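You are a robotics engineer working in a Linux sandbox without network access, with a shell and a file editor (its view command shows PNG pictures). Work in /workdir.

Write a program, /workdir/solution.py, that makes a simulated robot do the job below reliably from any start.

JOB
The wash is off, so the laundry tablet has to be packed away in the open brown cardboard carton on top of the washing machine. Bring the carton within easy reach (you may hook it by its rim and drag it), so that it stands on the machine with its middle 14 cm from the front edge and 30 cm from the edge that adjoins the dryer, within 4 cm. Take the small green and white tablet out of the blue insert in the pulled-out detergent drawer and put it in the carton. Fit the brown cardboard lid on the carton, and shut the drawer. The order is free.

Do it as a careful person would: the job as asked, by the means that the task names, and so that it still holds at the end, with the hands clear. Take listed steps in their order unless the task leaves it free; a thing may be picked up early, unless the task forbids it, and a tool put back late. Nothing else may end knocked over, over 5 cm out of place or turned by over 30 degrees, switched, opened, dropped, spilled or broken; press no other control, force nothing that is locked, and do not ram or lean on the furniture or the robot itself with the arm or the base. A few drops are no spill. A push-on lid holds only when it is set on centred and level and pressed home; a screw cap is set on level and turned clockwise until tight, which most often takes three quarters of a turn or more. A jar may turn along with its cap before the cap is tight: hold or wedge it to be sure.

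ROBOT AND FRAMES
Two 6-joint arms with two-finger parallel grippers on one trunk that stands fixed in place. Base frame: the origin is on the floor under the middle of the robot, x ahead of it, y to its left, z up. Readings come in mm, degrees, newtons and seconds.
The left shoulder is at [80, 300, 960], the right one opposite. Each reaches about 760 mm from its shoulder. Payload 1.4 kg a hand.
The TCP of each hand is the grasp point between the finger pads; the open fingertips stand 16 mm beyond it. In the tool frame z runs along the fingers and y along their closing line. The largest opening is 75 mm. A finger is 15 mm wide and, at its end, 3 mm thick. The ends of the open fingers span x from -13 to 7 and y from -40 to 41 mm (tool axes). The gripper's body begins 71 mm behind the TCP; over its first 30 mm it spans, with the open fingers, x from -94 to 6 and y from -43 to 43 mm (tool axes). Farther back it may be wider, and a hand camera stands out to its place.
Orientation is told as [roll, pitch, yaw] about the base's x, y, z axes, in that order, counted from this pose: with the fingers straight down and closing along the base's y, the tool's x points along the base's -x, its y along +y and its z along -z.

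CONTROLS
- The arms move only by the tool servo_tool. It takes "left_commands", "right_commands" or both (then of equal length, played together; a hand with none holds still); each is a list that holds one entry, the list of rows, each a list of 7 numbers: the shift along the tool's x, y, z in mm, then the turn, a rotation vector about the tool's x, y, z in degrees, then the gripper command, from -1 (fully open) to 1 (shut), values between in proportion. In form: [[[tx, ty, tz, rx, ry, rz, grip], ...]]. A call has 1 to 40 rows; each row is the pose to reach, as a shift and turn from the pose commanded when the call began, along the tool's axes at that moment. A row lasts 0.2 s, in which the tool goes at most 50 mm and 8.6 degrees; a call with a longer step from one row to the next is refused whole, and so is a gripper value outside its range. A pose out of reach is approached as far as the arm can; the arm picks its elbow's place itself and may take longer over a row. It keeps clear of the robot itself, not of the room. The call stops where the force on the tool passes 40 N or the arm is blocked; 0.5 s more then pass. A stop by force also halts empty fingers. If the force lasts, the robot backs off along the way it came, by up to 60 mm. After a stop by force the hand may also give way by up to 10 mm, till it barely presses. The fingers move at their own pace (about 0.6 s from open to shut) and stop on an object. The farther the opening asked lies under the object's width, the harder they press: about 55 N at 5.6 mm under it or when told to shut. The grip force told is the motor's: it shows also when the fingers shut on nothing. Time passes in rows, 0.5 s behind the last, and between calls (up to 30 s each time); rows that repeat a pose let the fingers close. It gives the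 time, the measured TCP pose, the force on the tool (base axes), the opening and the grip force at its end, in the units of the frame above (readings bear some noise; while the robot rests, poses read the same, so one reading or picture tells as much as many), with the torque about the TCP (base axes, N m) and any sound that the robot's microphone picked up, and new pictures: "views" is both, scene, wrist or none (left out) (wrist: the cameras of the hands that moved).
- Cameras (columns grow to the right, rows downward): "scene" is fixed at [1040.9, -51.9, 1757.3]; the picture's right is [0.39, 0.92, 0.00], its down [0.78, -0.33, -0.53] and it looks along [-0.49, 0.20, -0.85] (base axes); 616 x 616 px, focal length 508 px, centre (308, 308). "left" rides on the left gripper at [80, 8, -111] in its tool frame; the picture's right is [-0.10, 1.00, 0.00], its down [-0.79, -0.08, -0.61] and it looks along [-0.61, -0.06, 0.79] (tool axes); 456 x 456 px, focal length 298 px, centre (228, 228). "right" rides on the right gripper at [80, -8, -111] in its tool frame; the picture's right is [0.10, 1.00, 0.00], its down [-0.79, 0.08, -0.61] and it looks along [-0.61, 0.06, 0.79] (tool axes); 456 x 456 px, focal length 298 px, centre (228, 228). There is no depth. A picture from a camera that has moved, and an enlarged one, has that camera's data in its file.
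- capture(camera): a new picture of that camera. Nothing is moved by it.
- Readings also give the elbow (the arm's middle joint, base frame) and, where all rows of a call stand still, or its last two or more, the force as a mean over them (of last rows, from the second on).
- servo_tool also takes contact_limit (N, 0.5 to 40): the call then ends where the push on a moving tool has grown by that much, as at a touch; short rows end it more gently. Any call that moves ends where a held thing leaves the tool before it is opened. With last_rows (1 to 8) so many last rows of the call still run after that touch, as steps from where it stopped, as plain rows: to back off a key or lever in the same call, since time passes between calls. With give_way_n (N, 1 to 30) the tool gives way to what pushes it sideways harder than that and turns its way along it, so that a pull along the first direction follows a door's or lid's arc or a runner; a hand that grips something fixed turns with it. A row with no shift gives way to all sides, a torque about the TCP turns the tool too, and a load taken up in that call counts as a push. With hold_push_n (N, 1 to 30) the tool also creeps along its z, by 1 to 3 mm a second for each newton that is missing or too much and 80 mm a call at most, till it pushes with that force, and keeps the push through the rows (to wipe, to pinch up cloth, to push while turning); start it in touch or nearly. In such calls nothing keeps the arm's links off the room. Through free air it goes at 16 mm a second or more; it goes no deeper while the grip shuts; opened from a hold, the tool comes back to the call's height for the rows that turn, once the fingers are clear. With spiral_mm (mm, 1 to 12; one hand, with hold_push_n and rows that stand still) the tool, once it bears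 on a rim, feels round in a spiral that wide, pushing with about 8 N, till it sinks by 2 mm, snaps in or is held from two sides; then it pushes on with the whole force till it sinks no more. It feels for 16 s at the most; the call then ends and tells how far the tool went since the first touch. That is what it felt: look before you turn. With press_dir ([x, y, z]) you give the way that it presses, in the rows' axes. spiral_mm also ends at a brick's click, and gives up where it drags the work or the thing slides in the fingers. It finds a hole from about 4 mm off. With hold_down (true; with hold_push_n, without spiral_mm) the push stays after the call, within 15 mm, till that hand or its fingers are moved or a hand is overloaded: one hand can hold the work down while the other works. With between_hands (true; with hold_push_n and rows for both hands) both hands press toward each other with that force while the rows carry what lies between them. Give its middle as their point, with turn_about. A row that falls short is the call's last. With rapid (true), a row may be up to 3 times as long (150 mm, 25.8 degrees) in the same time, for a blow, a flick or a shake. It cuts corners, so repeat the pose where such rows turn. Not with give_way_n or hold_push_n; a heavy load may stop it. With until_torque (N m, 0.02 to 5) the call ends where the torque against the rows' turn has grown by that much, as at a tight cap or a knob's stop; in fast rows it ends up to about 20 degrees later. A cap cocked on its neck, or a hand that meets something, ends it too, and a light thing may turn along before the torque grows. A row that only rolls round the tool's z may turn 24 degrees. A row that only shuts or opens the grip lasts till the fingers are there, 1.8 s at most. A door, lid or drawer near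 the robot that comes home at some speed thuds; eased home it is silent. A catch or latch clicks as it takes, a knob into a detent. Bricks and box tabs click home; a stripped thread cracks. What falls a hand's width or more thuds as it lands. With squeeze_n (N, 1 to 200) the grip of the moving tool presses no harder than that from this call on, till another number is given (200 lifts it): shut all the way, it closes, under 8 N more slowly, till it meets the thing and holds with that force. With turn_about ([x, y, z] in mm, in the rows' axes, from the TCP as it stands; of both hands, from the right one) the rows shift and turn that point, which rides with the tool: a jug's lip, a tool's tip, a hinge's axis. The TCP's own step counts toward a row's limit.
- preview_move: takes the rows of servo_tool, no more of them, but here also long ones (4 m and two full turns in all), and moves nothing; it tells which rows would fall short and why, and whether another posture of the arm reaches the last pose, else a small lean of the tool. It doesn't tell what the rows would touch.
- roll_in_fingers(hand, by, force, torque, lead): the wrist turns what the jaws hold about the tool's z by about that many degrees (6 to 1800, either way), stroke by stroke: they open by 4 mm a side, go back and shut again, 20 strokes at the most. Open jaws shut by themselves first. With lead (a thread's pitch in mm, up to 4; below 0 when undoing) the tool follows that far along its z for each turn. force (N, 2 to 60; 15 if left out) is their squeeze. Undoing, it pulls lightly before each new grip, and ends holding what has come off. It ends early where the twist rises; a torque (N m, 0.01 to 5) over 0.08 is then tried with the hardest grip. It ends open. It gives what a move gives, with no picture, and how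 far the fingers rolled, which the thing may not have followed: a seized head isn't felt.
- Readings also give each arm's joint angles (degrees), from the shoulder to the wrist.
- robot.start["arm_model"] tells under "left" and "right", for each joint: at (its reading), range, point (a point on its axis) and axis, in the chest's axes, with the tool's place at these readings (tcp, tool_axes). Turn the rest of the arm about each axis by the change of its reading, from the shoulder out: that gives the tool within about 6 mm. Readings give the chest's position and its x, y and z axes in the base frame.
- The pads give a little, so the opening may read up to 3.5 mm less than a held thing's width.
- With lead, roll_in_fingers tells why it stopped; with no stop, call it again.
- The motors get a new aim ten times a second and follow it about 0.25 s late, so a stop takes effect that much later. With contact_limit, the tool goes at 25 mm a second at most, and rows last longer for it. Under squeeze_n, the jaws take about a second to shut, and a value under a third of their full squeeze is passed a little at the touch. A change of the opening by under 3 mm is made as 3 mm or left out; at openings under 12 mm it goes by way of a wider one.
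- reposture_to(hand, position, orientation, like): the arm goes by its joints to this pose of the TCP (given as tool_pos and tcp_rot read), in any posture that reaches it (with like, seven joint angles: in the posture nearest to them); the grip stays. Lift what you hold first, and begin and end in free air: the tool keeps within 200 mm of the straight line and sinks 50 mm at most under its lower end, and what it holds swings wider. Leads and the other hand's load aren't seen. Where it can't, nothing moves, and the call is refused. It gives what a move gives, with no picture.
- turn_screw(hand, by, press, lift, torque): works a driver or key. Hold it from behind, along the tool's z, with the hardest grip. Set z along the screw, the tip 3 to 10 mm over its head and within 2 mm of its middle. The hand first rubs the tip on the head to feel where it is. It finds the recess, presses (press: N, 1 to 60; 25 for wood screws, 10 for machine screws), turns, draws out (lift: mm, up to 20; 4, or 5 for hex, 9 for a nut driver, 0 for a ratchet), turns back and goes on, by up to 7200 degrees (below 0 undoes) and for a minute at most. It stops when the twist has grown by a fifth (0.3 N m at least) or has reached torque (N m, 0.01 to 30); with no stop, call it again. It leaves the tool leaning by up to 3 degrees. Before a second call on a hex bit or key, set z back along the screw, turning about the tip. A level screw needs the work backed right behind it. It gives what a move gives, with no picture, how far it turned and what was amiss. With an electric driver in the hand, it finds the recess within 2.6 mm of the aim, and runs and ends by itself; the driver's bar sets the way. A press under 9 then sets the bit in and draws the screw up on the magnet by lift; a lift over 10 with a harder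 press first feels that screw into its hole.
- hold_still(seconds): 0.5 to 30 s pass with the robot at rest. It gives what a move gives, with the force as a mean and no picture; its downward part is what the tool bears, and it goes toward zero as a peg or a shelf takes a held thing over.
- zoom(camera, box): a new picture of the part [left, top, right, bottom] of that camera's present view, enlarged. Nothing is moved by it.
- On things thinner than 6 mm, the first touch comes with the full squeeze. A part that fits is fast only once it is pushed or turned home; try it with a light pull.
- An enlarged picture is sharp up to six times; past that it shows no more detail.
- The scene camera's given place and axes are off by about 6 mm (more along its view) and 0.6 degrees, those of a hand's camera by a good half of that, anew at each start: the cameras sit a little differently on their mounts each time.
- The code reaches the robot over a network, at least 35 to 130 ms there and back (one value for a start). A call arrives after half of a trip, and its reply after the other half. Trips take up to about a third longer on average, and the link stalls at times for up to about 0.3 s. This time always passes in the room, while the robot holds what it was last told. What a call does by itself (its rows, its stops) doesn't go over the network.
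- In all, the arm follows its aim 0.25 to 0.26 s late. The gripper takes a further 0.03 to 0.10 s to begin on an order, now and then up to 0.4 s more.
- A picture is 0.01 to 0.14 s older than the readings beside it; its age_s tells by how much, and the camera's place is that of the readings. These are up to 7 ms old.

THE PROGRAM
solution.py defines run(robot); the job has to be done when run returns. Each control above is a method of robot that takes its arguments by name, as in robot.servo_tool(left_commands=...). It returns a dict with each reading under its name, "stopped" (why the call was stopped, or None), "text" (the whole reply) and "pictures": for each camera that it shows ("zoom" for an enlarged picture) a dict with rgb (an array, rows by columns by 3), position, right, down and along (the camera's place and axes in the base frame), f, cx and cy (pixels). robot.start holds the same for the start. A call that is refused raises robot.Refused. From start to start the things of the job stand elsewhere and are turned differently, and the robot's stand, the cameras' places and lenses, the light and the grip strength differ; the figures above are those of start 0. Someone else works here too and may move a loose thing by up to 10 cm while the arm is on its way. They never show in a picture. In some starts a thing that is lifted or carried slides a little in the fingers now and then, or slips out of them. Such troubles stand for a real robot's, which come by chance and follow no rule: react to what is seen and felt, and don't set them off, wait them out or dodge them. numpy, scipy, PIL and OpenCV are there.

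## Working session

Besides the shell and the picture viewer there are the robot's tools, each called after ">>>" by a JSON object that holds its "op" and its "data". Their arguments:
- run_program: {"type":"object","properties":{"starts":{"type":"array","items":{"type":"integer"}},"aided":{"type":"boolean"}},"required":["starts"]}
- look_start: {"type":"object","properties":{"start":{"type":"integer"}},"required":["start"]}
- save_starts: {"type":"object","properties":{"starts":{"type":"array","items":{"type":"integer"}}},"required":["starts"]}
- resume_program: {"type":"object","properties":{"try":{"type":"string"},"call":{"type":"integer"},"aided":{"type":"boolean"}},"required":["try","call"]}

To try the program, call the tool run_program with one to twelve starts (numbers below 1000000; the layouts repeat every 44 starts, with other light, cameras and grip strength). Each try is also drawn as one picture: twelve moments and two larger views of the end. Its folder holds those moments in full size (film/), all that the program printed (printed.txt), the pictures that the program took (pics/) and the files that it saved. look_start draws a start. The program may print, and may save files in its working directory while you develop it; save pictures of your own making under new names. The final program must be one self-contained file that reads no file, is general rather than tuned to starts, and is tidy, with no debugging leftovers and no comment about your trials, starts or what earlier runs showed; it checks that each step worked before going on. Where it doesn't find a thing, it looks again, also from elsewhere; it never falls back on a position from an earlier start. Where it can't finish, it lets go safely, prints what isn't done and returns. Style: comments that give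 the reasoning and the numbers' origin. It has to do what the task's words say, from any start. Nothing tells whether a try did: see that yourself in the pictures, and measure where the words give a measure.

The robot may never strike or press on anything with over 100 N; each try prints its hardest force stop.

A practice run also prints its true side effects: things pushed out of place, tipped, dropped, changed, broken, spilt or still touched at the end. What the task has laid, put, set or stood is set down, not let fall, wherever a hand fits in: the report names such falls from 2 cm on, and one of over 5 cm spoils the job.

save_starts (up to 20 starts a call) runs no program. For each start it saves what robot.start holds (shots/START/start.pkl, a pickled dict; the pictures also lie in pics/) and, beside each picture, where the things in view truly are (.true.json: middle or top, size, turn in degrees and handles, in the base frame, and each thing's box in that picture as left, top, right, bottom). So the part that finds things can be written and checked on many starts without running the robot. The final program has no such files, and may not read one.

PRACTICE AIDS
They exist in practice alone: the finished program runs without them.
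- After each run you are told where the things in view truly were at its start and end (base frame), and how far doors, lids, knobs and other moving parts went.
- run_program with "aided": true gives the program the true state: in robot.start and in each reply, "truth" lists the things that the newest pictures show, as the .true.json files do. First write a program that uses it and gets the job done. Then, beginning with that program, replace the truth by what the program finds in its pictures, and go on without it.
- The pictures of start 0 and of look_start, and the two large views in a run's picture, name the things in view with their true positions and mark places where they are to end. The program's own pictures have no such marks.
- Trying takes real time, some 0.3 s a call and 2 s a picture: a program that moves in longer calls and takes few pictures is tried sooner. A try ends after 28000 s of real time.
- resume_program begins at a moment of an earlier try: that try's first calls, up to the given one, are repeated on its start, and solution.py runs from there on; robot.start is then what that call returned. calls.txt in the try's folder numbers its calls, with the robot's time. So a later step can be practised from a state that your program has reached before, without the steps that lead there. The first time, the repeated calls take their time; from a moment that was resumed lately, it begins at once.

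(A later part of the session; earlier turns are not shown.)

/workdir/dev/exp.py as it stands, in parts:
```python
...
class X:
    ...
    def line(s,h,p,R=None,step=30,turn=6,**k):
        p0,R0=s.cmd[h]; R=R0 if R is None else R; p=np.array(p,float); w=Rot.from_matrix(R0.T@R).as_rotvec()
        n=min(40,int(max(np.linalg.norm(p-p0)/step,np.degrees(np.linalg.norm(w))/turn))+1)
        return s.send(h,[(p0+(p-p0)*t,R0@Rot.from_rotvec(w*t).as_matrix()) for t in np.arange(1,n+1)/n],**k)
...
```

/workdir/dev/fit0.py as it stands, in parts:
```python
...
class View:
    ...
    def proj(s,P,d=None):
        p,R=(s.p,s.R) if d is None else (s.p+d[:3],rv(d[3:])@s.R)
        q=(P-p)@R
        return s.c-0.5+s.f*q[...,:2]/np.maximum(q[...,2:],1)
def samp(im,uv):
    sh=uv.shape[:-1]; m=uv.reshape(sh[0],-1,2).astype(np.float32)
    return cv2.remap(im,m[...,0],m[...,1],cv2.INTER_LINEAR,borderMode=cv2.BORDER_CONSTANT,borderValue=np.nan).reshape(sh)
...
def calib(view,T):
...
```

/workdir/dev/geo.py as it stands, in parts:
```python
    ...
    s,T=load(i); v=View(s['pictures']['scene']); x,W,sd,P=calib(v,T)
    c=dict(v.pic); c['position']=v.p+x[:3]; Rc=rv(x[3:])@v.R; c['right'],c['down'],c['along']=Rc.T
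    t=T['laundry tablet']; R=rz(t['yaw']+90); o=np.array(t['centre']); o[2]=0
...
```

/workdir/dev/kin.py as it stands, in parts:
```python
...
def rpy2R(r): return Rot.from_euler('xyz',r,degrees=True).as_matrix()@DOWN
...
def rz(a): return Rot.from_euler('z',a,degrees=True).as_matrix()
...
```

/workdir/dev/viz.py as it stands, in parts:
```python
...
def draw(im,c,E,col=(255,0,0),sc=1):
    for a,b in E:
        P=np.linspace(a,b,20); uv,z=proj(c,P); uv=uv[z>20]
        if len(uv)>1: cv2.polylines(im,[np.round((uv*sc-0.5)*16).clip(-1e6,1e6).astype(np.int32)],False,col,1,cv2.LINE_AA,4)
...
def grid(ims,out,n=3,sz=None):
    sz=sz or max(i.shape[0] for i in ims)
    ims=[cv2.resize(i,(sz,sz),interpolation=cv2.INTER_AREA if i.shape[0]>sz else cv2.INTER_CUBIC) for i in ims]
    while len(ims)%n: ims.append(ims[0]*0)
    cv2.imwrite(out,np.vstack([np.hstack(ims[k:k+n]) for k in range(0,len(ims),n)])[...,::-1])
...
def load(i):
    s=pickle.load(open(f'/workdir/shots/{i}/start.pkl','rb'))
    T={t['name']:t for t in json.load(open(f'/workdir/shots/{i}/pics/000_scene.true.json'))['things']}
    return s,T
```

View /workdir/dev/a.png

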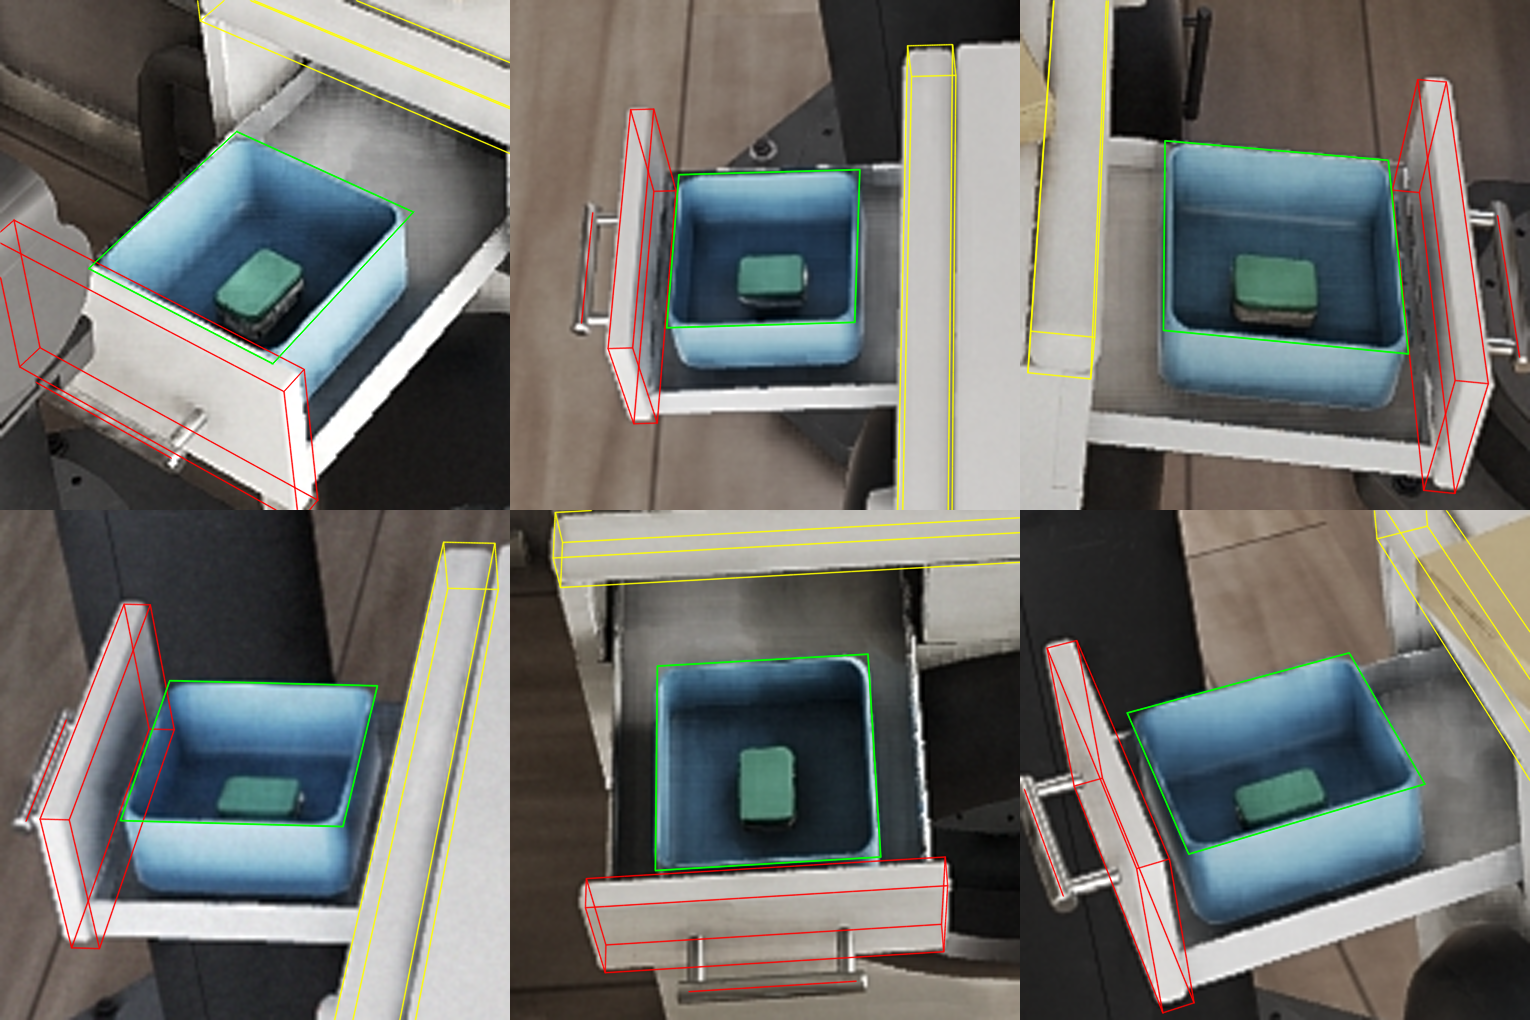

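View /workdir/dev/b.png

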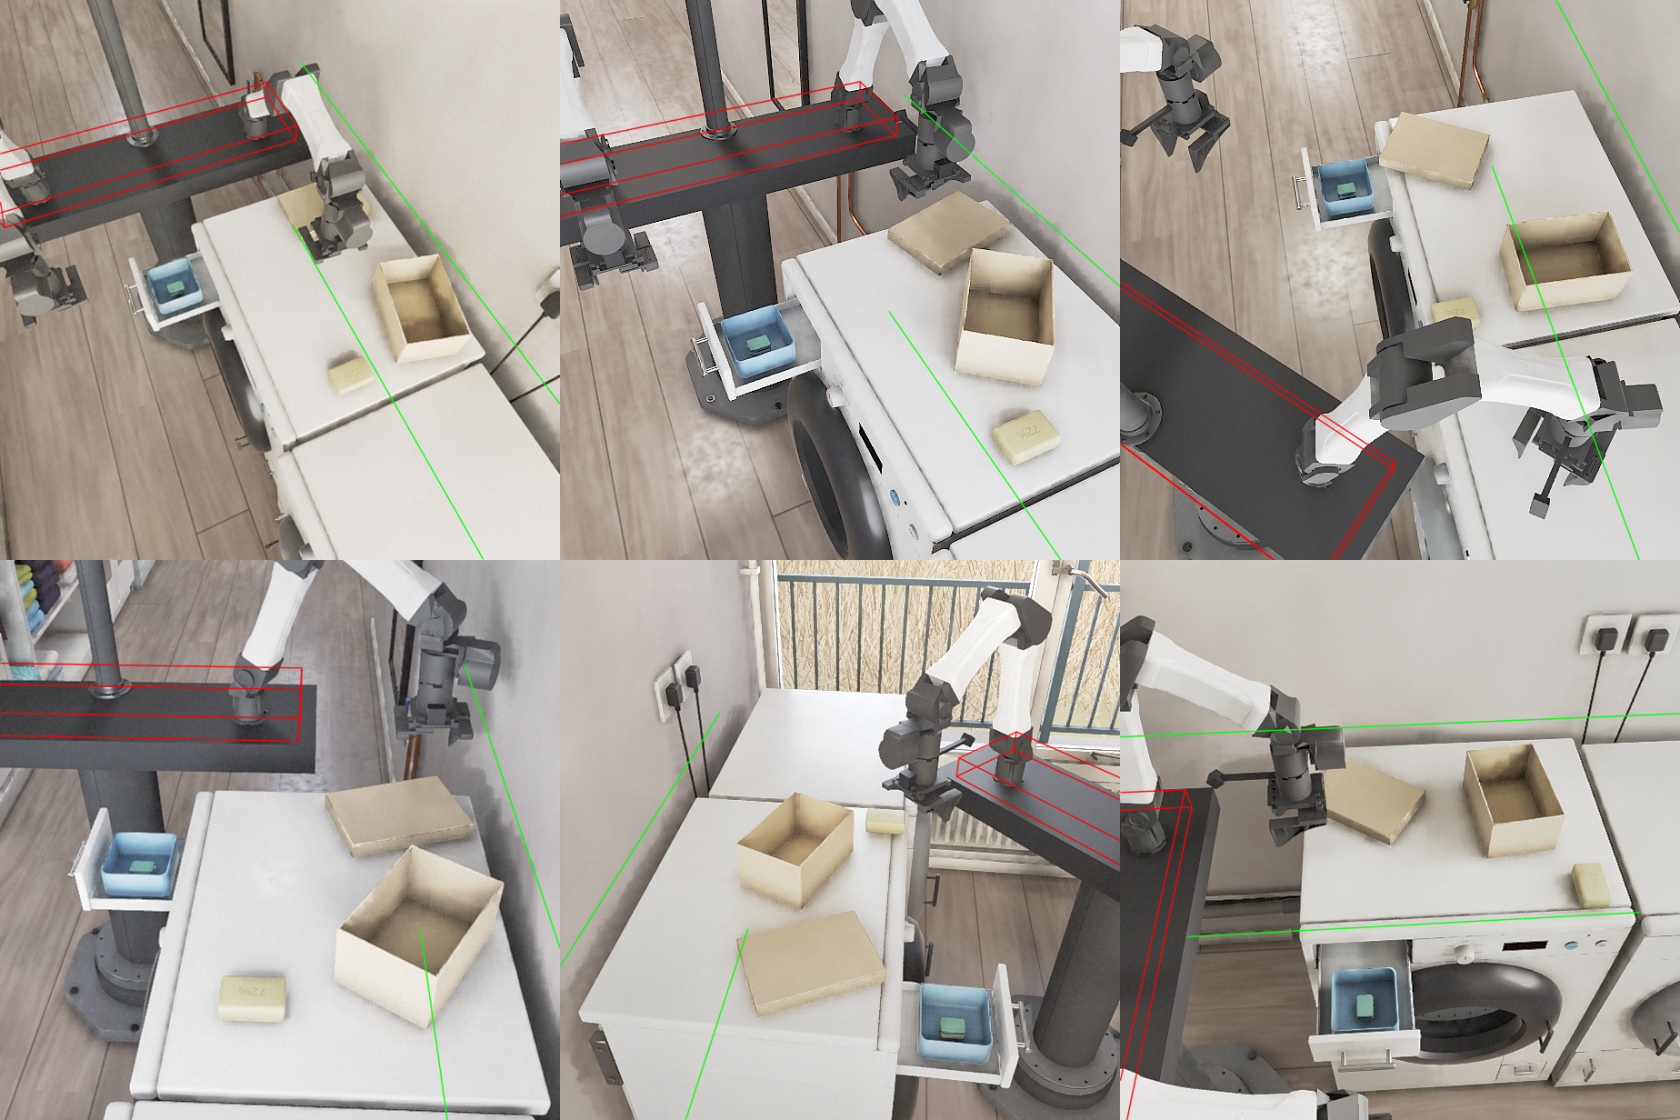

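```bash
cd /workdir/dev; cat > geo2.py <<'E'
from fit0 import *
from viz import *
from scipy.ndimage import maximum_filter
S=[]
for i in range(60):
    s,T=load(i); v=View(s['pictures']['scene']); x,W,sd,P=calib(v,T)
    t=T['laundry tablet']; R=rz(t['yaw']+90); o=np.array(t['centre']); o[2]=0
    l=cv2.GaussianBlur(np.log(v.L+0.06),(0,0),0.8); v.gx=cv2.Sobel(l,cv2.CV_32F,1,0)/8; v.gy=cv2.Sobel(l,cv2.CV_32F,0,1)/8
    S.append((v,x,R,o))
def scan(name,axis,rng,A,B,machine,top=4):
    i,j=[k for k in range(3) if k!=axis]
    a,b,t=np.meshgrid(A,B,np.linspace(*rng,24),indexing='ij'); P=np.zeros(a.shape+(3,)); P[...,i]=a; P[...,j]=b; P[...,axis]=t
    tot=0
    for v,x,R,o in S:
        Q=P@R.T+o if machine else P
        uv=v.proj(Q,x); d=uv[:,:,-1]-uv[:,:,0]; d/=np.linalg.norm(d,axis=-1,keepdims=True)
        g=np.nan_to_num(-samp(v.gx,uv)*d[...,1,None]+samp(v.gy,uv)*d[...,0,None])
        tot=tot+np.abs(np.tanh(g/0.08).mean(-1))
    m=np.argwhere(tot==maximum_filter(tot,5)); m=sorted(m,key=lambda k:-tot[tuple(k)])[:top]
    print(name,[(float(A[k[0]]),float(B[k[1]]),round(float(tot[tuple(k)]),1)) for k in m])
ar=np.arange
scan('beam front',1,(-200,250),ar(100,220,1.5),ar(780,920,1.5),0)
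scan('beam back',1,(-200,250),ar(-140,0,1.5),ar(800,920,1.5),0)
scan('beam end',0,(-40,150),ar(380,480,1.5),ar(780,920,1.5),0)
scan('beam end r',0,(-40,150),ar(-480,-380,1.5),ar(780,920,1.5),0,2)
scan('back',0,(-90,460),ar(530,580,1.),ar(830,870,1.),1,2)
scan('front',0,(-90,460),ar(70,130,1.),ar(800,870,1.),1,6)
scan('left',1,(120,540),ar(-125,-85,1.),ar(830,870,1.),1,2)
scan('right',1,(120,520),ar(450,500,1.),ar(830,870,1.),1,4)
scan('wall',0,(-900,-200),ar(560,720,3.),ar(-20,200,3.),1,6)
scan('panel',0,(-75,75),ar(-100,-55,1.),ar(720,830,1.),1,5)
scan('insert u',0,(-40,40),ar(-70,70,1.),ar(770,810,1.),1,4)
E
python3 geo2.py
```

```text
beam front [(176.5, 805.5, 33.9), (163.0, 793.5, 33.7), (161.5, 858.0, 33.4), (169.0, 831.0, 7.2)]
beam back [(-80.0, 858.5, 36.8), (-72.5, 863.0, 36.4), (-45.5, 849.5, 4.1), (-17.0, 864.5, 4.0)]
beam end [(434.0, 858.0, 36.7), (441.5, 853.5, 23.5), (452.0, 844.5, 22.2), (474.5, 829.5, 16.4)]
beam end r [(-432.0, 859.5, 12.0), (-426.0, 867.0, 11.0)]
back [(554.0, 849.0, 39.9), (579.0, 856.0, 20.8)]
front [(118.0, 848.0, 53.6), (114.0, 846.0, 50.6), (117.0, 840.0, 46.9), (83.0, 833.0, 37.0), (106.0, 807.0, 21.2), (104.0, 800.0, 20.3)]
left [(-103.0, 851.0, 35.9), (-125.0, 869.0, 6.0)]
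right [(486.0, 848.0, 44.9), (484.0, 844.0, 44.6), (473.0, 845.0, 44.2), (473.0, 842.0, 44.2)]
wall [(569.0, -20.0, 9.2), (560.0, 49.0, 8.7), (593.0, 46.0, 8.6), (599.0, 37.0, 8.5), (713.0, 181.0, 8.3), (590.0, -2.0, 8.1)]
panel [(-71.0, 818.0, 53.2), (-83.0, 819.0, 46.4), (-85.0, 745.0, 39.7), (-77.0, 829.0, 32.4), (-56.0, 792.0, 32.0)]
insert u [(-55.0, 792.0, 47.9), (53.0, 786.0, 45.2), (51.0, 778.0, 44.7), (-67.0, 809.0, 44.5)]
```

```bash
mkdir -p /workdir/src; cd /workdir/src; cat > 10_head.py <<'E'
"""Pack the laundry tablet away in the carton on the washing machine.

The scene camera finds the machine, the carton, the lid, the soap and the tablet by fitting
their outlines to the picture.  Every hand pose is then chosen by a search over a kinematic
and a collision model of the arms, so nothing depends on where the robot stands.

The lid is wider than the grip and lies closed side up.  It is therefore slid part way over an
edge of the machine, taken there between its top and the foot of its skirt, hung over the
carton's far corner, drawn back till it is square with the carton, and let down.

Lengths are in mm and angles in degrees.  A pose is a 4 x 4 matrix; stacks of them are worked
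on at once.
"""
import itertools

import cv2
import numpy as np
from scipy.ndimage import gaussian_filter1d
from scipy.spatial.transform import Rotation

# Outer sizes of the loose things; each thing's frame lies at its middle.
CARTON = np.array([192.0, 132.0, 96.0])
LID = np.array([200.0, 140.0, 25.0])
SOAP = np.array([80.0, 52.0, 28.0])
TABLET = np.array([40.0, 28.0, 18.0])
CARD = 2.0                                  # thickness of the cardboard

# The machine's frame lies on the floor under the middle of the pulled-out insert; x runs along
# the front toward the dryer and y toward the wall.  Figures are triangulated from pictures.
TOP = 850.0                                 # height of the machine's top
RIM = TOP + CARTON[2]
LEFT, RIGHT, FRONT, BACK = -103.0, 473.0, 85.0, 554.0
SHOULDER = 95.0                             # the front edge is rounded; the flat top begins here
WALL = 600.0
INSERT_FLOOR, INSERT_RIM, INSERT_HALF = 745.0, 791.0, 55.0
PANEL_FACE, PANEL_TOP, PANEL_HALF = -83.0, 819.0, 85.0      # the open drawer's front
DRAWER_TRAVEL = 170.0
GOAL = np.array([RIGHT + 5 - 300, SHOULDER + 140])          # 5: half the gap to the dryer
GOAL_TOLERANCE = 40.0

# The robot's cross beam, in the base frame.
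BEAM = np.array([[-80.0, -434.0, 793.0], [161.0, 434.0, 859.0]])
HANDS = ("left", "right")


class Setback(Exception):
    """A step didn't work out; the job looks again and plans anew."""


# ---------------------------------------------------------------- poses

def shift(x=0.0, y=0.0, z=0.0):
    x, y, z = np.broadcast_arrays(x, y, z)
    pose = np.tile(np.eye(4), x.shape + (1, 1))
    pose[..., :3, 3] = np.stack([x, y, z], -1)
    return pose


def turn(axis, angle):
    angle = np.radians(angle)
    i, j = {"x": (1, 2), "y": (2, 0), "z": (0, 1)}[axis]
    pose = np.tile(np.eye(4), np.shape(angle) + (1, 1))
    pose[..., i, i] = pose[..., j, j] = np.cos(angle)
    pose[..., j, i] = np.sin(angle)
    pose[..., i, j] = -np.sin(angle)
    return pose


def moved(vector):
    return shift(*np.moveaxis(np.asarray(vector, float), -1, 0))


def standing(x, y, z, yaw):
    return shift(x, y, z) @ turn("z", yaw)


def inverse(pose):
    back = np.swapaxes(pose, -1, -2).copy()
    back[..., 3, :3] = 0
    back[..., :3, 3] = -np.einsum("...ji,...j->...i", pose[..., :3, :3], pose[..., :3, 3])
    return back


def placed(pose, points):
    return np.asarray(points, float) @ np.swapaxes(pose[..., :3, :3], -1, -2) + pose[..., None, :3, 3]


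def nudged(pose, step):
    """The pose shifted by step[:3] and turned about its own origin by step[3:], in base axes."""
    out = pose.copy()
    out[:3, :3] = Rotation.from_rotvec(step[3:], degrees=True).as_matrix() @ pose[:3, :3]
    out[:3, 3] += step[:3]
    return out


def step_between(a, b):
    spin = Rotation.from_matrix(b[:3, :3] @ a[:3, :3].T).as_rotvec(degrees=True)
    return np.concatenate([b[:3, 3] - a[:3, 3], spin])


def yaw_of(pose):
    return np.degrees(np.arctan2(pose[..., 1, 0], pose[..., 0, 0]))


def tilt_of(pose):
    return np.degrees(np.arccos(np.clip(pose[..., 2, 2], -1, 1)))


def wrapped(angle, period=360.0):
    return (angle + period / 2) % period - period / 2


def norm(vectors):
    return np.linalg.norm(vectors, axis=-1)


def combinations(*axes):
    return [grid.ravel() for grid in np.meshgrid(*axes, indexing="ij")]


def corners(size):
    return np.array(list(itertools.product((-0.5, 0.5), repeat=3))) * size


DOWN = np.diag([-1.0, 1.0, -1.0, 1.0])      # the tool's axes at roll, pitch, yaw = 0


def pointing(heading, dip, roll=0.0):
    """Tool axes with the fingers along a heading, dipped below the level and rolled about z."""
    return turn("z", heading) @ turn("y", np.subtract(dip, 90)) @ DOWN @ turn("z", roll)
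E
cat > 20_arm.py <<'E'
# ---------------------------------------------------------------- the arm's model

# Link lengths and offsets, read off robot.start["arm_model"].
UPPER_ARM, FOREARM, FOREARM_BEND, WRIST_LINK = 264.0, 252.2, 13.8, 74.2
HAND_LENGTH, FINGER_OFFSET, SHOULDER_OFFSET = 166.0, 44.6, 20.0
TIP = 16.0                                  # the fingertips stand this far beyond the TCP
WIDEST = 75.0
# Joints as used here: swing, shoulder, elbow, wrist pitch, wrist yaw, roll; left-turning for
# both arms.  The elbow stays bent and the wrist yaw short of its singular ends.
JOINT_LOW = np.array([-140.0, -80.0, 22.0, -88.0, -76.0, -118.0])
JOINT_HIGH = np.array([140.0, 118.0, 170.0, 88.0, 76.0, 118.0])


def arm_base(hand):
    return np.array([60.0, 300.0 if hand == "left" else -300.0, 960.0])


def arm_frames(hand, joints):
    """Frames at the elbow, the wrist's pitch axis, its yaw axis and the TCP."""
    swing, shoulder, elbow, pitch, yaw, roll = np.moveaxis(joints, -1, 0)
    at_elbow = (moved(arm_base(hand)) @ turn("z", swing) @ shift(SHOULDER_OFFSET)
                @ turn("y", shoulder) @ shift(z=UPPER_ARM))
    at_pitch = at_elbow @ turn("y", elbow - FOREARM_BEND) @ shift(z=FOREARM)
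    at_yaw = at_pitch @ turn("y", pitch + FOREARM_BEND) @ shift(z=WRIST_LINK)
    tool = at_yaw @ turn("x", -yaw) @ turn("z", roll) @ shift(FINGER_OFFSET, 0, HAND_LENGTH)
    return at_elbow, at_pitch, at_yaw, tool


def arm_joints(hand, tool):
    """The joints for a tool pose (elbow up); a pose out of reach gives a straight elbow."""
    wrist = placed(tool, [[-FINGER_OFFSET, 0, -HAND_LENGTH]])[..., 0, :] - arm_base(hand)
    swing = np.degrees(np.arctan2(wrist[..., 1], wrist[..., 0]))
    local = turn("z", -swing) @ tool
    yaw = np.degrees(np.arcsin(np.clip(local[..., 1, 2], -1, 1)))
    slope = np.arctan2(local[..., 0, 2], local[..., 2, 2]) % (2 * np.pi)
    out = norm(wrist[..., :2]) - SHOULDER_OFFSET - WRIST_LINK * np.sin(slope)
    up = wrist[..., 2] - WRIST_LINK * np.cos(slope)
    bend = np.arccos(np.clip((out ** 2 + up ** 2 - UPPER_ARM ** 2 - FOREARM ** 2)
                             / (2 * UPPER_ARM * FOREARM), -1, 1))
    shoulder = np.degrees(np.arctan2(out, up) - np.arctan2(FOREARM * np.sin(bend),
                                                           UPPER_ARM + FOREARM * np.cos(bend)))
    elbow, slope = np.degrees(bend) + FOREARM_BEND, np.degrees(slope)
    roll = yaw_of(turn("x", yaw) @ turn("y", -slope) @ local)
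    return np.stack([swing, shoulder, elbow, slope - shoulder - elbow, yaw, roll], -1)


def joint_slack(joints):
    return np.minimum(joints - JOINT_LOW, JOINT_HIGH - joints).min(-1)


# The hand as balls (x, y, z, radius) in the tool's frame, sized from enlarged pictures.  A finger
# is a flat plate inside and a wedge outside; its y counts from the inner face.
FINGER_BALLS = np.array([[-1, 2, 13, 3], [-3, 4, 4, 5], [0, 6, -8, 6], [-11, 5, -8, 6],
                         [-2, 8, -22, 8], [-19, 6, -22, 7], [-4, 10, -36, 10], [-30, 7, -37, 9],
                         [-5, 13, -52, 12], [-30, 10, -52, 11], [-55, 8, -53, 10], [-82, 7, -56, 10]], float)
BODY_BALLS = np.array([[x, y, -78, 17] for x in (-10, -44, -78) for y in (-27, 27)]
                      + [[-45, 0, z, 32] for z in (-105, -140, -175)]
                      + [[10, 0, -122, 10], [35, 0, -122, 10], [58, 0, -122, 10], [84, 0, -122, 19]], float)
FINGERS = slice(0, 2 * len(FINGER_BALLS))   # where these lie among an arm's balls
FINGER_ENDS = [i + k * len(FINGER_BALLS) for k in (0, 1) for i in range(6)]


def arm_balls(hand, joints, gap):
    """Centres and radii of the balls that fill the hand and the arm."""
    at_elbow, at_pitch, at_yaw, tool = arm_frames(hand, joints)
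    finger = FINGER_BALLS + [0, gap / 2, 0, 0]
    parts = [(tool, np.vstack([finger, finger * [1, -1, 1, 1], BODY_BALLS])),
             (at_yaw, np.array([[-62, 0, -5, 44.0]])),
             (at_pitch, np.array([[0, 0, 0, 46], [0, 0, -65, 36], [0, 0, -125, 38], [0, 0, -185, 42.0]])),
             (at_elbow, np.array([[0, 0, 0, 58], [0, 0, -70, 40], [0, 0, -140, 38.0]]))]
    return (np.concatenate([placed(frame, balls[:, :3]) for frame, balls in parts], -2),
            np.concatenate([balls[:, 3] for _, balls in parts]))


# ---------------------------------------------------------------- obstacles

def block(low, high, frame=np.eye(4)):
    """An obstacle: the pose of a box's middle and its size."""
    low, high = np.array(low, float), np.array(high, float)
    return frame @ moved((low + high) / 2), high - low


def hollow(pose, size, wall):
    """The four walls and the floor of an open box."""
    x, y, z = size / 2
    return [block(low, high, pose) for low, high in (
        ((-x, -y, -z), (wall - x, y, z)), ((x - wall, -y, -z), (x, y, z)),
        ((-x, -y, -z), (x, wall - y, z)), ((-x, y - wall, -z), (x, y, z)),
        ((-x, -y, -z), (x, y, wall - z)))]


def distance_to(blocks, points):
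    """Distance of points (..., n, 3) from the nearest block, negative inside."""
    nearest = np.full(points.shape[:-1], np.inf)
    for pose, size in blocks:
        over = np.abs(placed(inverse(pose), points)) - size / 2
        outside = np.maximum(over, 0)
        nearest = np.minimum(nearest, np.sqrt(np.einsum("...i,...i", outside, outside))
                             + np.minimum(over.max(-1), 0))
    return nearest


def footprint_gap(pose_a, size_a, pose_b, size_b):
    """The widest gap along any side's normal between two upright boxes, negative if they overlap."""
    gaps = []
    for one, size, other, other_size in ((pose_a, size_a, pose_b, size_b), (pose_b, size_b, pose_a, size_a)):
        seen = inverse(one) @ other
        reach = np.abs(seen[..., :2, :3]) @ (other_size / 2)
        gaps.append((np.abs(seen[..., :2, 3]) - reach - size[:2] / 2).max(-1))
    return np.maximum(*gaps)
E
cat > 30_vision.py <<'E'
# ---------------------------------------------------------------- pictures

# What an edge looks like, as weights on the step from outside to inside in tan, in blue and in
# brightness, and on a step of either sign in brightness and in tan.  A weight is the inverse of
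# a clear step's slope, in shares of white per pixel.
TAN_EDGE = (50, 0, 0, 0, 0)
BLUE_EDGE = (0, 25, 0, 0, 0)
BRIGHT_EDGE = (0, 0, 25, 0, 0)
ANY_EDGE = (0, 0, 0, 25, 20)
TAN_LEVEL = 0.055                           # cardboard shows 0.08 to 0.2, the floor and wall under 0.04


class View:
    """A picture with its camera, and its colours as measures that vanish on white and grey."""

    def __init__(self, picture, camera_error=np.zeros(6), white=None):
        told = np.eye(4)
        told[:3] = np.transpose([picture[key] for key in ("right", "down", "along", "position")])
        self.camera = nudged(told, camera_error)
        self.focal, self.centre = picture["f"], np.array([picture["cx"], picture["cy"]]) - 0.5
        rgb = picture["rgb"].astype(np.float32)
        if white is None:                   # the brightest quarter is mostly the white machines
            total = rgb.sum(2)
            white = np.median(rgb[total >= np.percentile(total, 75)], 0)
        self.white = white
        red, green, blue = np.moveaxis(rgb / np.float32(white), -1, 0)
        self.bright = (red + green + blue) / 3
        self.tan = (green - blue) - 0.4 * (red - green)     # the red term drops the wooden floor
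        self.blue = blue - red
        self.green = np.minimum(green - red, 2.5 * (green - blue))
        self.lime = (green - blue) - 2.5 * (red - green)
        self.cover = np.full(red.shape, 1e6, np.float32)    # depth of whatever hides the things

    @property
    def eye(self):
        return self.camera[:3, 3]

    def depth(self, points):
        return (points - self.eye) @ self.camera[:3, 2]

    def pixels(self, points, camera=None):
        camera = self.camera if camera is None else camera
        seen = (points - camera[:3, 3]) @ camera[:3, :3]
        return self.centre + self.focal * seen[..., :2] / np.maximum(seen[..., 2:], 1)

    def on_level(self, pixels, height):
        rays = np.insert((pixels - self.centre) / self.focal, 2, 1, -1) @ self.camera[:3, :3].T
        return self.eye + rays * (height - self.eye[2]) / rays[..., 2:]

    def hide_balls(self, centres, radii):
        depths, pixels = self.depth(centres), self.pixels(centres)
        for i in np.argsort(-depths):
            if depths[i] > 100:             # 6 mm more for the error of the arm's readings
                disc = np.zeros(self.cover.shape, np.uint8)
                cv2.circle(disc, pixels[i].astype(int), int((radii[i] + 6) * self.focal / depths[i]), 1, -1)
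                self.cover[(disc > 0) & (self.cover > depths[i])] = depths[i]

    def outline(self, pose, size):
        """A mask of the pixels that a box covers."""
        mask = np.zeros(self.cover.shape, np.uint8)
        hull = cv2.convexHull(np.round(self.pixels(placed(pose, corners(size)))).astype(np.int32))
        return cv2.fillConvexPoly(mask, hull, 1) > 0

    def shows(self, points):
        return sample(self.cover, self.pixels(points), cv2.INTER_NEAREST) > self.depth(points)


def sample(image, pixels, how=cv2.INTER_LINEAR):
    """The image at (..., 2) pixels; NaN outside."""
    spots = np.float32(pixels).reshape(-1, 2)
    rows = np.resize(spots, (len(spots) // 512 + 1, 512, 2))
    values = cv2.remap(image, rows, None, how, borderMode=cv2.BORDER_CONSTANT, borderValue=np.nan)
    return values.ravel()[:len(spots)].reshape(pixels.shape[:-1])


def blobs(mask):
    """The pixels of each patch of a mask, the largest first."""
    count, labels, stats, _ = cv2.connectedComponentsWithStats(np.uint8(mask))
    order = 1 + np.argsort(-stats[1:count, cv2.CC_STAT_AREA])
    return [np.argwhere(labels == label)[:, ::-1].astype(float) for label in order[:5]]


def pieces(start, end, length=30.0):
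    """An edge cut into short pieces (n, 2, 3), leaving out its very ends."""
    start, end = np.array(start, float), np.array(end, float)
    count = max(1, round(norm(end - start) / length))
    points = start + (end - start) * np.linspace(0.06, 0.94, count + 1)[:, None]
    return np.stack([points[:-1], points[1:]], 1)


def box_edges(size):
    """The pieces of a box's edges, with the normals of the faces to their left and right."""
    ends, faces, unit = [], [], np.eye(3)
    for axis, a, b in itertools.product(range(3), (-1, 1), (-1, 1)):
        first, second = a * unit[(axis + 1) % 3], b * unit[(axis + 2) % 3]
        middle, half = (first + second) * size / 2, np.cross(second, first) * size / 2
        cut = pieces(middle - half, middle + half)
        ends.append(cut)
        faces += [(first, second)] * len(cut)
    return np.concatenate(ends), np.array(faces)


def box_sight(eye, poses, size):
    """A box's edge pieces in the base frame, and for each: +1 or -1 on the outline (the side on
    which the box lies in the picture), else 0; and whether it is a crease between two seen faces."""
    ends, faces = box_edges(size)
    sight = placed(inverse(poses), [eye]) - ends[:, 0]
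    seen = np.einsum("...ni,nki->...nk", sight, faces) > 0
    world = placed(poses, ends.reshape(-1, 3)).reshape(poses.shape[:-2] + ends.shape)
    return world, seen[..., 0] * 1 - seen[..., 1] * 1, seen.all(-1)


def edge_normals(ends):
    along = ends[..., 1, :] - ends[..., 0, :]
    return np.stack([-along[..., 1], along[..., 0]], -1) / (norm(along)[..., None] + 1e-9)


def edge_strength(view, ends, looks, offsets):
    """For each piece (pixel ends), how well the picture shows its kind of edge at each offset."""
    along = ends[:, :1] + (ends[:, 1:] - ends[:, :1]) * np.linspace(0, 1, 9)[:, None]
    spots = along[:, :, None] + edge_normals(ends)[:, None, None] * offsets[:, None]
    tan, blue, bright = (np.nan_to_num(2 * gaussian_filter1d(sample(image, spots).mean(1), 1.8, order=1))
                         for image in (view.tan, view.blue, view.bright))
    steps = np.stack([tan, blue, bright, np.abs(bright), np.abs(tan)], -1)
    return np.maximum(np.einsum("nok,nk->no", steps, looks), 0)


def fit_edges(view, project, looks, spread):
    """Finds the parameters that lay a model's edge pieces on the picture's edges.

    project gives the pieces' pixel ends for some parameters, and spread is how far from zero
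    each parameter may well be.  Random draws find the right valley and ever narrower weighted
    least squares its bottom.  Gives the parameters and how well each piece is borne out (0 to 1).
    """
    spread = np.asarray(spread, float)
    unit, best = np.eye(len(spread)), np.zeros(len(spread))
    draws = np.random.default_rng(0).normal(size=(3000, len(spread))) * np.linspace(0, 1.3, 3000)[:, None]
    for coarse in (True, False, False):
        ends = project(best * spread)
        normals = edge_normals(ends)
        slopes = np.stack([100 * ((project((best + 0.01 * e) * spread) - ends).mean(1) * normals).sum(1)
                           for e in unit], 1)
        reach = np.clip(2.5 * norm(slopes).max(), 5, 70) if coarse else 5
        offsets = np.arange(-reach - 3, reach + 3, 0.5)
        strength = edge_strength(view, ends, looks, offsets)
        before, after = np.roll(strength, 1, 1), np.roll(strength, -1, 1)
        peak = (strength >= before) & (strength > after) & (strength > 0.25) & (np.abs(offsets) < reach + 1)
        place = offsets + peak * 0.25 * (before - after) / np.minimum(before + after - 2 * strength, -1e-9)
        worth = peak * strength / (0.6 + strength)
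        keep = np.argsort(-worth, 1)[:, :6]
        place, worth = np.take_along_axis(place, keep, 1), np.take_along_axis(worth, keep, 1)

        def pull(steps, width):
            miss = place - (steps @ slopes.T)[..., None]
            return worth * np.exp(-0.5 * (miss / width) ** 2)

        def merit(steps, width):
            return pull(steps, width).max(-1).sum(-1) - 0.5 * ((best + steps) ** 2).sum(-1)

        widest = max(reach / 8, 1.5)
        steps = draws[np.argsort(-merit(draws, widest))[:25]] if coarse else 0 * draws[:1]
        for width in np.geomspace(widest, 0.9, 12 if coarse else 4):
            weights = pull(steps, width)
            total = weights.sum(-1)
            aim = (weights * place).sum(-1) / (total + 1e-9)
            trust = total / (total + 0.2) / (0.6 * width) ** 2
            steps = np.linalg.solve(np.einsum("sn,ni,nj->sij", trust, slopes, slopes) + unit,
                                    ((trust * aim) @ slopes - best)[..., None])[..., 0]
        step = steps[np.argmax(merit(steps, 1.2))]
        support = pull(step, 1.5).max(-1)
        best = best + step
    return best * spread, np.minimum(support / 0.45, 1)


def fit_box(view, pose, size, spread, others=(), behind=()):
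    """Fits a cardboard box.  Others may hide it; what is behind it only spoils the contrast.

    Gives the pose, the share of the edges in sight that bear it out, and the share in sight.
    """
    ends, side, crease = box_sight(view.eye, pose, size)
    middles = view.pixels(ends.mean(1))

    def over(boxes):
        mask = np.zeros(view.cover.shape, np.float32)
        for box in boxes:
            mask[view.outline(*box)] = 1
        return sample(cv2.dilate(mask, np.ones((7, 7))), middles) > 0

    looks = np.where(((side == 0) | over(behind))[:, None], ANY_EDGE, side[:, None] * np.array(TAN_EDGE))
    level = np.abs((ends[:, 1] - ends[:, 0]) @ pose[:3, 2]) < 1
    wanted = (side != 0) | (crease & level)
    used = wanted & view.shows(ends).all(1) & ~over(others)
    if used.sum() < 6:
        return pose, 0.0, 0.0
    local = placed(inverse(pose), ends[used])
    step, support = fit_edges(view, lambda x: view.pixels(placed(nudged(pose, x), local)), looks[used], spread)
    return nudged(pose, step), support.mean(), used.sum() / wanted.sum()


def search_box(view, machine, size, height, others=(), image=None):
    """The likeliest poses of an upright tan box anywhere on the machine's top, the best first."""
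    tan = cv2.GaussianBlur(view.tan if image is None else image, (0, 0), 1.0)
    vote = np.clip((tan - TAN_LEVEL) / 0.025, -1, 1)
    vote[view.cover < view.depth(machine[:3, 3] + [0, 0, TOP]) + 400] = 0
    for box in others:
        vote[view.outline(*box)] = 0
    x, y = combinations(np.arange(LEFT - 10, RIGHT + 60, 10.0), np.arange(FRONT, BACK + 20, 10.0))
    spots = placed(machine, np.stack([x, y, 0 * x + height], -1))
    spots = spots[sample(vote, view.pixels(spots)) >= 0]
    if not len(spots):
        return []
    index, yaw = combinations(np.arange(len(spots)), np.arange(0, 180, 7.5))
    poses = standing(*spots[index].T, yaw)
    body = np.stack(combinations(*[np.linspace(-0.42, 0.42, n) for n in (5, 4, 2)]), -1) * size
    score = np.nan_to_num(sample(vote, view.pixels(placed(poses, body)))).mean(-1)
    keep = np.argsort(-score)[:2500]
    poses, score = poses[keep], score[keep]
    ends, side, _ = box_sight(view.eye, poses, size)
    ends = view.pixels(ends)
    inward = edge_normals(ends) * side[..., None] * 7 * view.focal / view.depth(poses[0, :3, 3])
    inside, outside = (np.nan_to_num(sample(vote, ends.mean(-2) + sign * inward)) for sign in (1, -1))
    score = score + ((inside - outside) * (side != 0)).sum(-1) / (side != 0).sum(-1)
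    found = []
    for pose in poses[np.argsort(-score)[:200]]:
        if all(norm(pose[:3, 3] - other[:3, 3]) > 25 or abs(wrapped(yaw_of(pose) - yaw_of(other), 180)) > 20
               for other in found):
            found.append(pose)
    return found[:4]


def machine_edges(eye):
    """Edge pieces of the machine and the open drawer, and their looks, for an eye in its frame.

    Seen from above, each edge has its bright or blue side to the right.
    """
    h = INSERT_HALF
    lines = [((LEFT, BACK, 849), (RIGHT, BACK, 849), BRIGHT_EDGE),
             ((RIGHT, 118, 848), (LEFT, 118, 848), BRIGHT_EDGE),        # the groove behind the fascia
             ((LEFT, 113, 846), (RIGHT, 113, 846), BRIGHT_EDGE),
             ((RIGHT, BACK, 846), (RIGHT, 120, 846), BRIGHT_EDGE),
             ((486, 120, 848), (486, 520, 848), BRIGHT_EDGE),           # the dryer's edge
             ((-PANEL_HALF, -71, 818), (PANEL_HALF, -71, 818), BRIGHT_EDGE)]
    if eye[0] > LEFT:
        lines.append(((LEFT, 120, 850), (LEFT, BACK, 850), BRIGHT_EDGE))
    ring = [(-h, -h), (-h, h), (h, h), (h, -h)]
    for a, b in zip(ring, ring[1:] + ring[:1]):
        out = np.add(a, b) / (2 * h)
        if out @ eye[:2] < h:               # the rim is the insert's outline on its far sides
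            lines.append(((*(0.85 * np.array(a) + 0.15 * h * out), INSERT_RIM),
                          (*(0.85 * np.array(b) + 0.15 * h * out), INSERT_RIM), BLUE_EDGE))
    cuts = [pieces(a, b, 35) for a, b, _ in lines]
    return np.concatenate(cuts), np.array([line[2] for line, cut in zip(lines, cuts) for _ in cut], float)


def find_machine(view):
    """The machine's pose: the blue insert gives its place, and its edges the way it faces."""
    smooth = cv2.GaussianBlur(view.blue, (0, 0), 1.5)
    best, best_score = None, 0.35
    for patch in blobs(cv2.morphologyEx(np.uint8(smooth > 0.09), cv2.MORPH_CLOSE, np.ones((9, 9))))[:3]:
        spot = view.on_level(patch.mean(0), (INSERT_FLOOR + INSERT_RIM) / 2)
        if len(patch) < (50 * view.focal / view.depth(spot)) ** 2:
            continue
        poses = standing(spot[0], spot[1], 0, np.arange(0, 360, 5.0))
        x, y = combinations(np.linspace(LEFT + 20, RIGHT - 20, 12), np.linspace(FRONT + 10, BACK - 20, 10))
        level = sample(view.bright, view.pixels(placed(poses, np.stack([x, y, 0 * x + TOP], -1))))
        whiteness = np.nan_to_num(np.clip((level - 0.72) / 0.15, -1, 1)).mean(-1)
        for pose in poses[np.argsort(-whiteness)[:12]]:
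            ends, looks = machine_edges(placed(inverse(pose), [view.eye])[0])
            used = view.shows(placed(pose, ends)).all(1)
            if used.sum() < 20:
                continue
            step, support = fit_edges(view, lambda s: view.pixels(placed(nudged(pose, s), ends[used])),
                                      looks[used], [12, 12, 5, 0.4, 0.4, 3])
            if support.mean() > best_score:
                best, best_score = nudged(pose, step * [1, 1, 0, 0, 0, 1]), support.mean()
    return best


def calibrate(view, machine, boxes):
    """The camera's error and the machine's pose, from one fit to all straight edges in sight.

    The machine's top and the boxes on it fix the camera's height and lean; the robot's own beam
    ties it to the base frame.
    """
    frames = [np.eye(4), machine] + [pose for pose, _ in boxes]
    beam, beam_size = block(*BEAM)
    ends, side, _ = box_sight(view.eye, beam, beam_size)
    parts = [(ends[side != 0], np.tile(ANY_EDGE, ((side != 0).sum(), 1))),
             machine_edges(placed(inverse(machine), [view.eye])[0])]
    for pose, size in boxes:
        ends, side, _ = box_sight(view.eye, pose, size)
        parts.append((placed(inverse(pose), ends[side != 0]), side[side != 0, None] * np.array(TAN_EDGE)))
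    used = [view.shows(placed(frame, ends)).all(1) for frame, (ends, _) in zip(frames, parts)]

    def frame_at(values, i):
        x, y, yaw = values[3 + 3 * i:6 + 3 * i] if i else (0, 0, 0)
        return nudged(frames[i], np.array([x, y, 0, 0, 0, yaw]))

    def project(values):
        points = [placed(frame_at(values, i), parts[i][0][used[i]]) for i in range(len(frames))]
        return view.pixels(np.concatenate(points), nudged(view.camera, values[:6]))

    looks = np.concatenate([part[1][keep] for part, keep in zip(parts, used)])
    # The things were found with the camera as told, so they line up as they are, and only the
    # beam may be far off.  The search therefore starts from joint shifts of camera and things.
    mix = np.eye(3 + 3 * len(frames))
    for i in range(1, len(frames)):
        lever = frames[i][:3, 3] - view.eye
        mix[3 + 3 * i:5 + 3 * i, :2] = np.eye(2)
        mix[3 + 3 * i:6 + 3 * i, 5] = np.radians(-lever[1]), np.radians(lever[0]), 1
        drop = view.eye[2] - TOP
        mix[3 + 3 * i:5 + 3 * i, 2] = lever[:2] / drop
        mix[3 + 3 * i, 4], mix[4 + 3 * i, 3] = -np.radians(drop), np.radians(drop)
    spread = [5, 5, 5, 0.4, 0.4, 0.4] + [4, 4, 0.6] * (len(frames) - 1)
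    values, _ = fit_edges(view, lambda v: project(mix @ v), looks, spread)
    values = mix @ values
    return values[:6], frame_at(values, 1)
E
cat > /workdir/dev/build.py <<'E'
import glob,sys
parts=[open(f).read().strip('\n') for f in sorted(glob.glob('/workdir/src/*.py'))]
code='\n\n\n'.join(parts)+'\n'
open('/workdir/dev/sol.py','w').write(code)
E
cd /workdir/dev; python3 build.py; cat > tv.py <<'E'
from sol import *
import kin, viz, sys, time
def tool(s,h):
    T=np.eye(4); T[:3,:3]=kin.rpy2R(s[h+'_tcp_rot']); T[:3,3]=s[h+'_tool_pos']; return T
def view_of(s,err=np.zeros(6)):
    v=View(s['pictures']['scene'],err)
    for h in HANDS: v.hide_balls(*arm_balls(h,arm_joints(h,tool(s,h)),75))
    return v
def best(v,m,size,z,others=()):
    c=[fit_box(v,p,size,[8,8,3,.3,.3,4],others) for p in search_box(v,m,size,z,others)]
    return max(c,key=lambda e:e[1]*e[2]**.5)
def e(p,t): return '%5.1f %5.1f %5.1f %5.1f'%(*(p[:3,3]-t['centre']),wrapped(yaw_of(p)-t['yaw'],180))
if __name__=='__main__':
  for i in range(int(sys.argv[1]),int(sys.argv[2])):
    t0=time.time(); s,T=viz.load(i); v=view_of(s); m=find_machine(v); t=T['laundry tablet']
    if m is None: print(i,'NO MACHINE'); continue
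    m0=m
    c=best(v,m,CARTON,898); l=best(v,m,LID,862.5,[(c[0],CARTON)])
    fl=lambda p,z: standing(*v.on_level(v.pixels(p[:3,3]),z),yaw_of(p))
    err,m=calibrate(v,m,[(fl(c[0],898),CARTON),(fl(l[0],862.5),LID)])
    v=view_of(s,err); c=best(v,m,CARTON,898); l=best(v,m,LID,862.5,[(c[0],CARTON)])
    print('%2d m0 %5.1f %5.1f m %5.1f %5.1f %5.1f'%(i,*(m0[:2,3]-t['centre'][:2]),*(m[:2,3]-t['centre'][:2]),wrapped(yaw_of(m)-t['yaw']-90)),'| c',e(c[0],T['keepsake box']),'%.2f %.2f'%c[1:],'| l',e(l[0],T['keepsake box lid']),'%.2f %.2f'%l[1:],'%.1fs'%(time.time()-t0))
E
python3 -c "
from tv import *
s,T=viz.load(5)
for h in HANDS:
    q=arm_joints(h,tool(s,h)); print(q.round(1),s[h+'_joint angles'],np.abs(arm_frames(h,q)[3]-tool(s,h)).max())
"; OMP_NUM_THREADS=1 python3 tv.py 0 24
```

```text
[ 0.4 26.7 93.1 59.9 -0.4  0.3] [-0.3, 26.5, 0.0, 93.2, 59.9, 89.6, -0.2] 1.1368683772161603e-13
[-53.4  25.9  94.5  59.   -0.3 -53.2] [-53.5, 25.7, 0.0, 94.6, 59.0, 90.3, -53.3] 3.410605131648481e-13
 0 m0 -19.9  -5.7 m  -0.8   6.8  -0.1 | c  -1.4   8.2  -2.2  -0.1 0.87 1.00 | l   1.0   6.4   0.6  -1.4 1.00 0.32 1.9s
 1 m0   2.4  -3.9 m  -1.1   1.1  -0.0 | c   1.6   6.7  -6.6   0.3 0.97 1.00 | l  -1.1   4.5  -2.7   0.1 0.93 0.71 1.4s
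 2 m0  -2.2   4.4 m   2.0  -1.0  -0.1 | c   2.2  -1.8   0.5  -0.6 0.99 1.00 | l  -0.5   0.5  -1.5   0.4 0.99 0.95 1.4s
 3 m0   7.7  17.5 m  -1.6   0.5  -0.2 | c  -0.1   0.2   0.5  -0.5 1.00 1.00 | l  -2.2   1.8  -1.0  -0.6 1.00 1.00 1.4s
 4 m0 -14.0   2.0 m  -0.2   0.5  -0.1 | c  -0.9   0.3  -1.2   0.2 1.00 1.00 | l   0.1   0.4   0.5  -0.3 0.93 0.82 1.5s
 5 m0   0.9 -12.2 m  -2.4  -3.7  -0.0 | c  -0.1  -6.3  -1.2  -0.4 0.97 1.00 | l   0.4  -3.8  -1.5   0.1 0.97 1.00 1.5s
 6 m0  -9.5 -17.9 m   0.0   2.4   0.1 | c  -0.3   3.8  -0.6  -1.0 0.92 1.00 | l  -2.4   3.9  -1.3  -0.3 0.96 1.00 1.5s
 7 m0 -11.1  -9.4 m   0.5   0.2  -0.1 | c  -0.1   0.3  -2.3  -0.1 0.99 1.00 | l  -1.3   0.9  -1.0   0.1 0.99 0.89 1.4s
 8 m0 -10.4  -1.5 m   0.9  -0.4  -0.2 | c -92.8 -125.2  -3.2  14.8 0.50 1.00 | l 110.7 140.8   4.0 -15.7 0.65 0.71 1.3s
 9 m0  -2.7  -9.4 m   1.0   1.3   0.0 | c  -1.2   4.6  -2.6  -0.2 0.90 1.00 | l  -2.6   3.0  -1.9  -0.3 0.96 1.00 1.4s
10 m0  -6.8 -10.5 m   0.2   3.4   0.1 | c -189.7  47.4  -4.8  17.7 0.55 1.00 | l 186.2 -31.7   2.6 -17.9 0.64 0.68 1.2s
11 m0   1.4   5.1 m   1.6   0.0   0.0 | c -62.7  20.9   0.8  -0.4 0.50 1.00 | l   1.8   0.5   1.9   0.4 0.92 0.55 1.4s
12 m0   1.8   5.5 m  -0.3   2.1   0.0 | c  -2.0   6.7  -2.1   0.1 0.99 0.78 | l  -1.9   3.3  -0.6   0.2 0.99 0.53 1.4s
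13 m0  12.6   2.4 m   1.3  -2.1  -0.2 | c   1.4  -2.9  -1.2  -0.5 0.95 1.00 | l  -1.6  -1.6  -2.3  -0.0 0.94 0.89 1.7s
14 m0 -23.6 -11.7 m  -5.1  -3.0   0.3 | c  -0.4  -1.8  -2.1   0.3 1.00 1.00 | l   1.4   2.4  -1.0  -0.2 1.00 1.00 2.3s
15 m0  18.0  10.6 m   0.5  -6.2   0.1 | c   3.6  -6.4  -3.2  -0.2 1.00 1.00 | l   3.7  -3.6  -3.1   0.8 0.95 1.00 1.6s
16 m0  -7.2  20.3 m  -0.9  -2.1  -0.2 | c  -1.4   2.3  -4.3  -0.3 0.95 1.00 | l  -0.7  -2.6  -0.1   0.2 1.00 1.00 1.7s
17 m0   5.6 -17.3 m   0.0   2.3  -0.1 | c  -1.1   2.9   0.4  -0.6 0.97 1.00 | l  -3.9   4.3  -1.8  -0.7 0.95 0.79 1.6s
18 m0  11.4  -8.4 m   0.5   1.4  -0.0 | c  -1.6   2.0  -0.4  -0.9 1.00 1.00 | l  -4.3   2.6  -1.9  -0.1 0.99 1.00 1.6s
19 m0  -6.1  11.0 m   1.0   0.5  -0.3 | c  -0.3  -0.8  -1.3  -0.4 1.00 1.00 | l  -0.7   0.8  -0.2   0.2 0.98 0.97 1.6s
20 m0 -10.0 -24.0 m   0.6   1.3  -0.0 | c  -1.6   2.4  -1.3  -0.6 1.00 1.00 | l  -3.9   2.1  -2.3  -0.5 1.00 1.00 1.6s
21 m0   4.5  -7.5 m  -1.8   2.4   0.1 | c  -6.8   4.5  -3.1  -0.2 0.82 1.00 | l  -3.7   1.9  -0.5   0.1 1.00 1.00 1.6s
22 m0  -9.2  -8.8 m   1.2  -0.0  -0.2 | c   1.6  -0.9   0.9  -1.0 0.97 1.00 | l  -3.3   0.9  -1.8  -1.0 1.00 0.79 1.8s
23 m0  -7.1  -3.8 m   1.3  -0.1  -0.2 | c   0.9  -0.4   0.1   0.6 1.00 1.00 | l  -2.6   1.2  -1.2   0.4 0.99 0.84 1.6s
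```

```bash
cd /workdir/dev; python3 - <<'E'
from tv import *
ims=[]
for i in(8,10,11,6):
    s,T=viz.load(i); v=view_of(s); m=find_machine(v)
    c=T['keepsake box']; uv=v.pixels(np.array(c['centre'])-[80,0,0]).astype(int)
    sl=np.s_[max(0,uv[1]-150):uv[1]+150,max(0,uv[0]-150):uv[0]+150]
    r=cv2.GaussianBlur(v.tan,(0,0),1)/(cv2.GaussianBlur(v.bright,(0,0),1)+0.15)
    im=s['pictures']['scene']['rgb'].copy()
    for p in search_box(v,m,CARTON,898): viz.draw(im,s['pictures']['scene'],viz.box_edges(p[:3,3],CARTON,yaw_of(p)))
    f=lambda a:cv2.applyColorMap(np.clip(a,0,255).astype(np.uint8),cv2.COLORMAP_JET)[...,::-1][sl]
    ims+=[im[sl],f(v.tan*1000),f(r*1000)]
viz.grid(ims,'a.png',6,sz=260)
E
```

```text
(no output)
```

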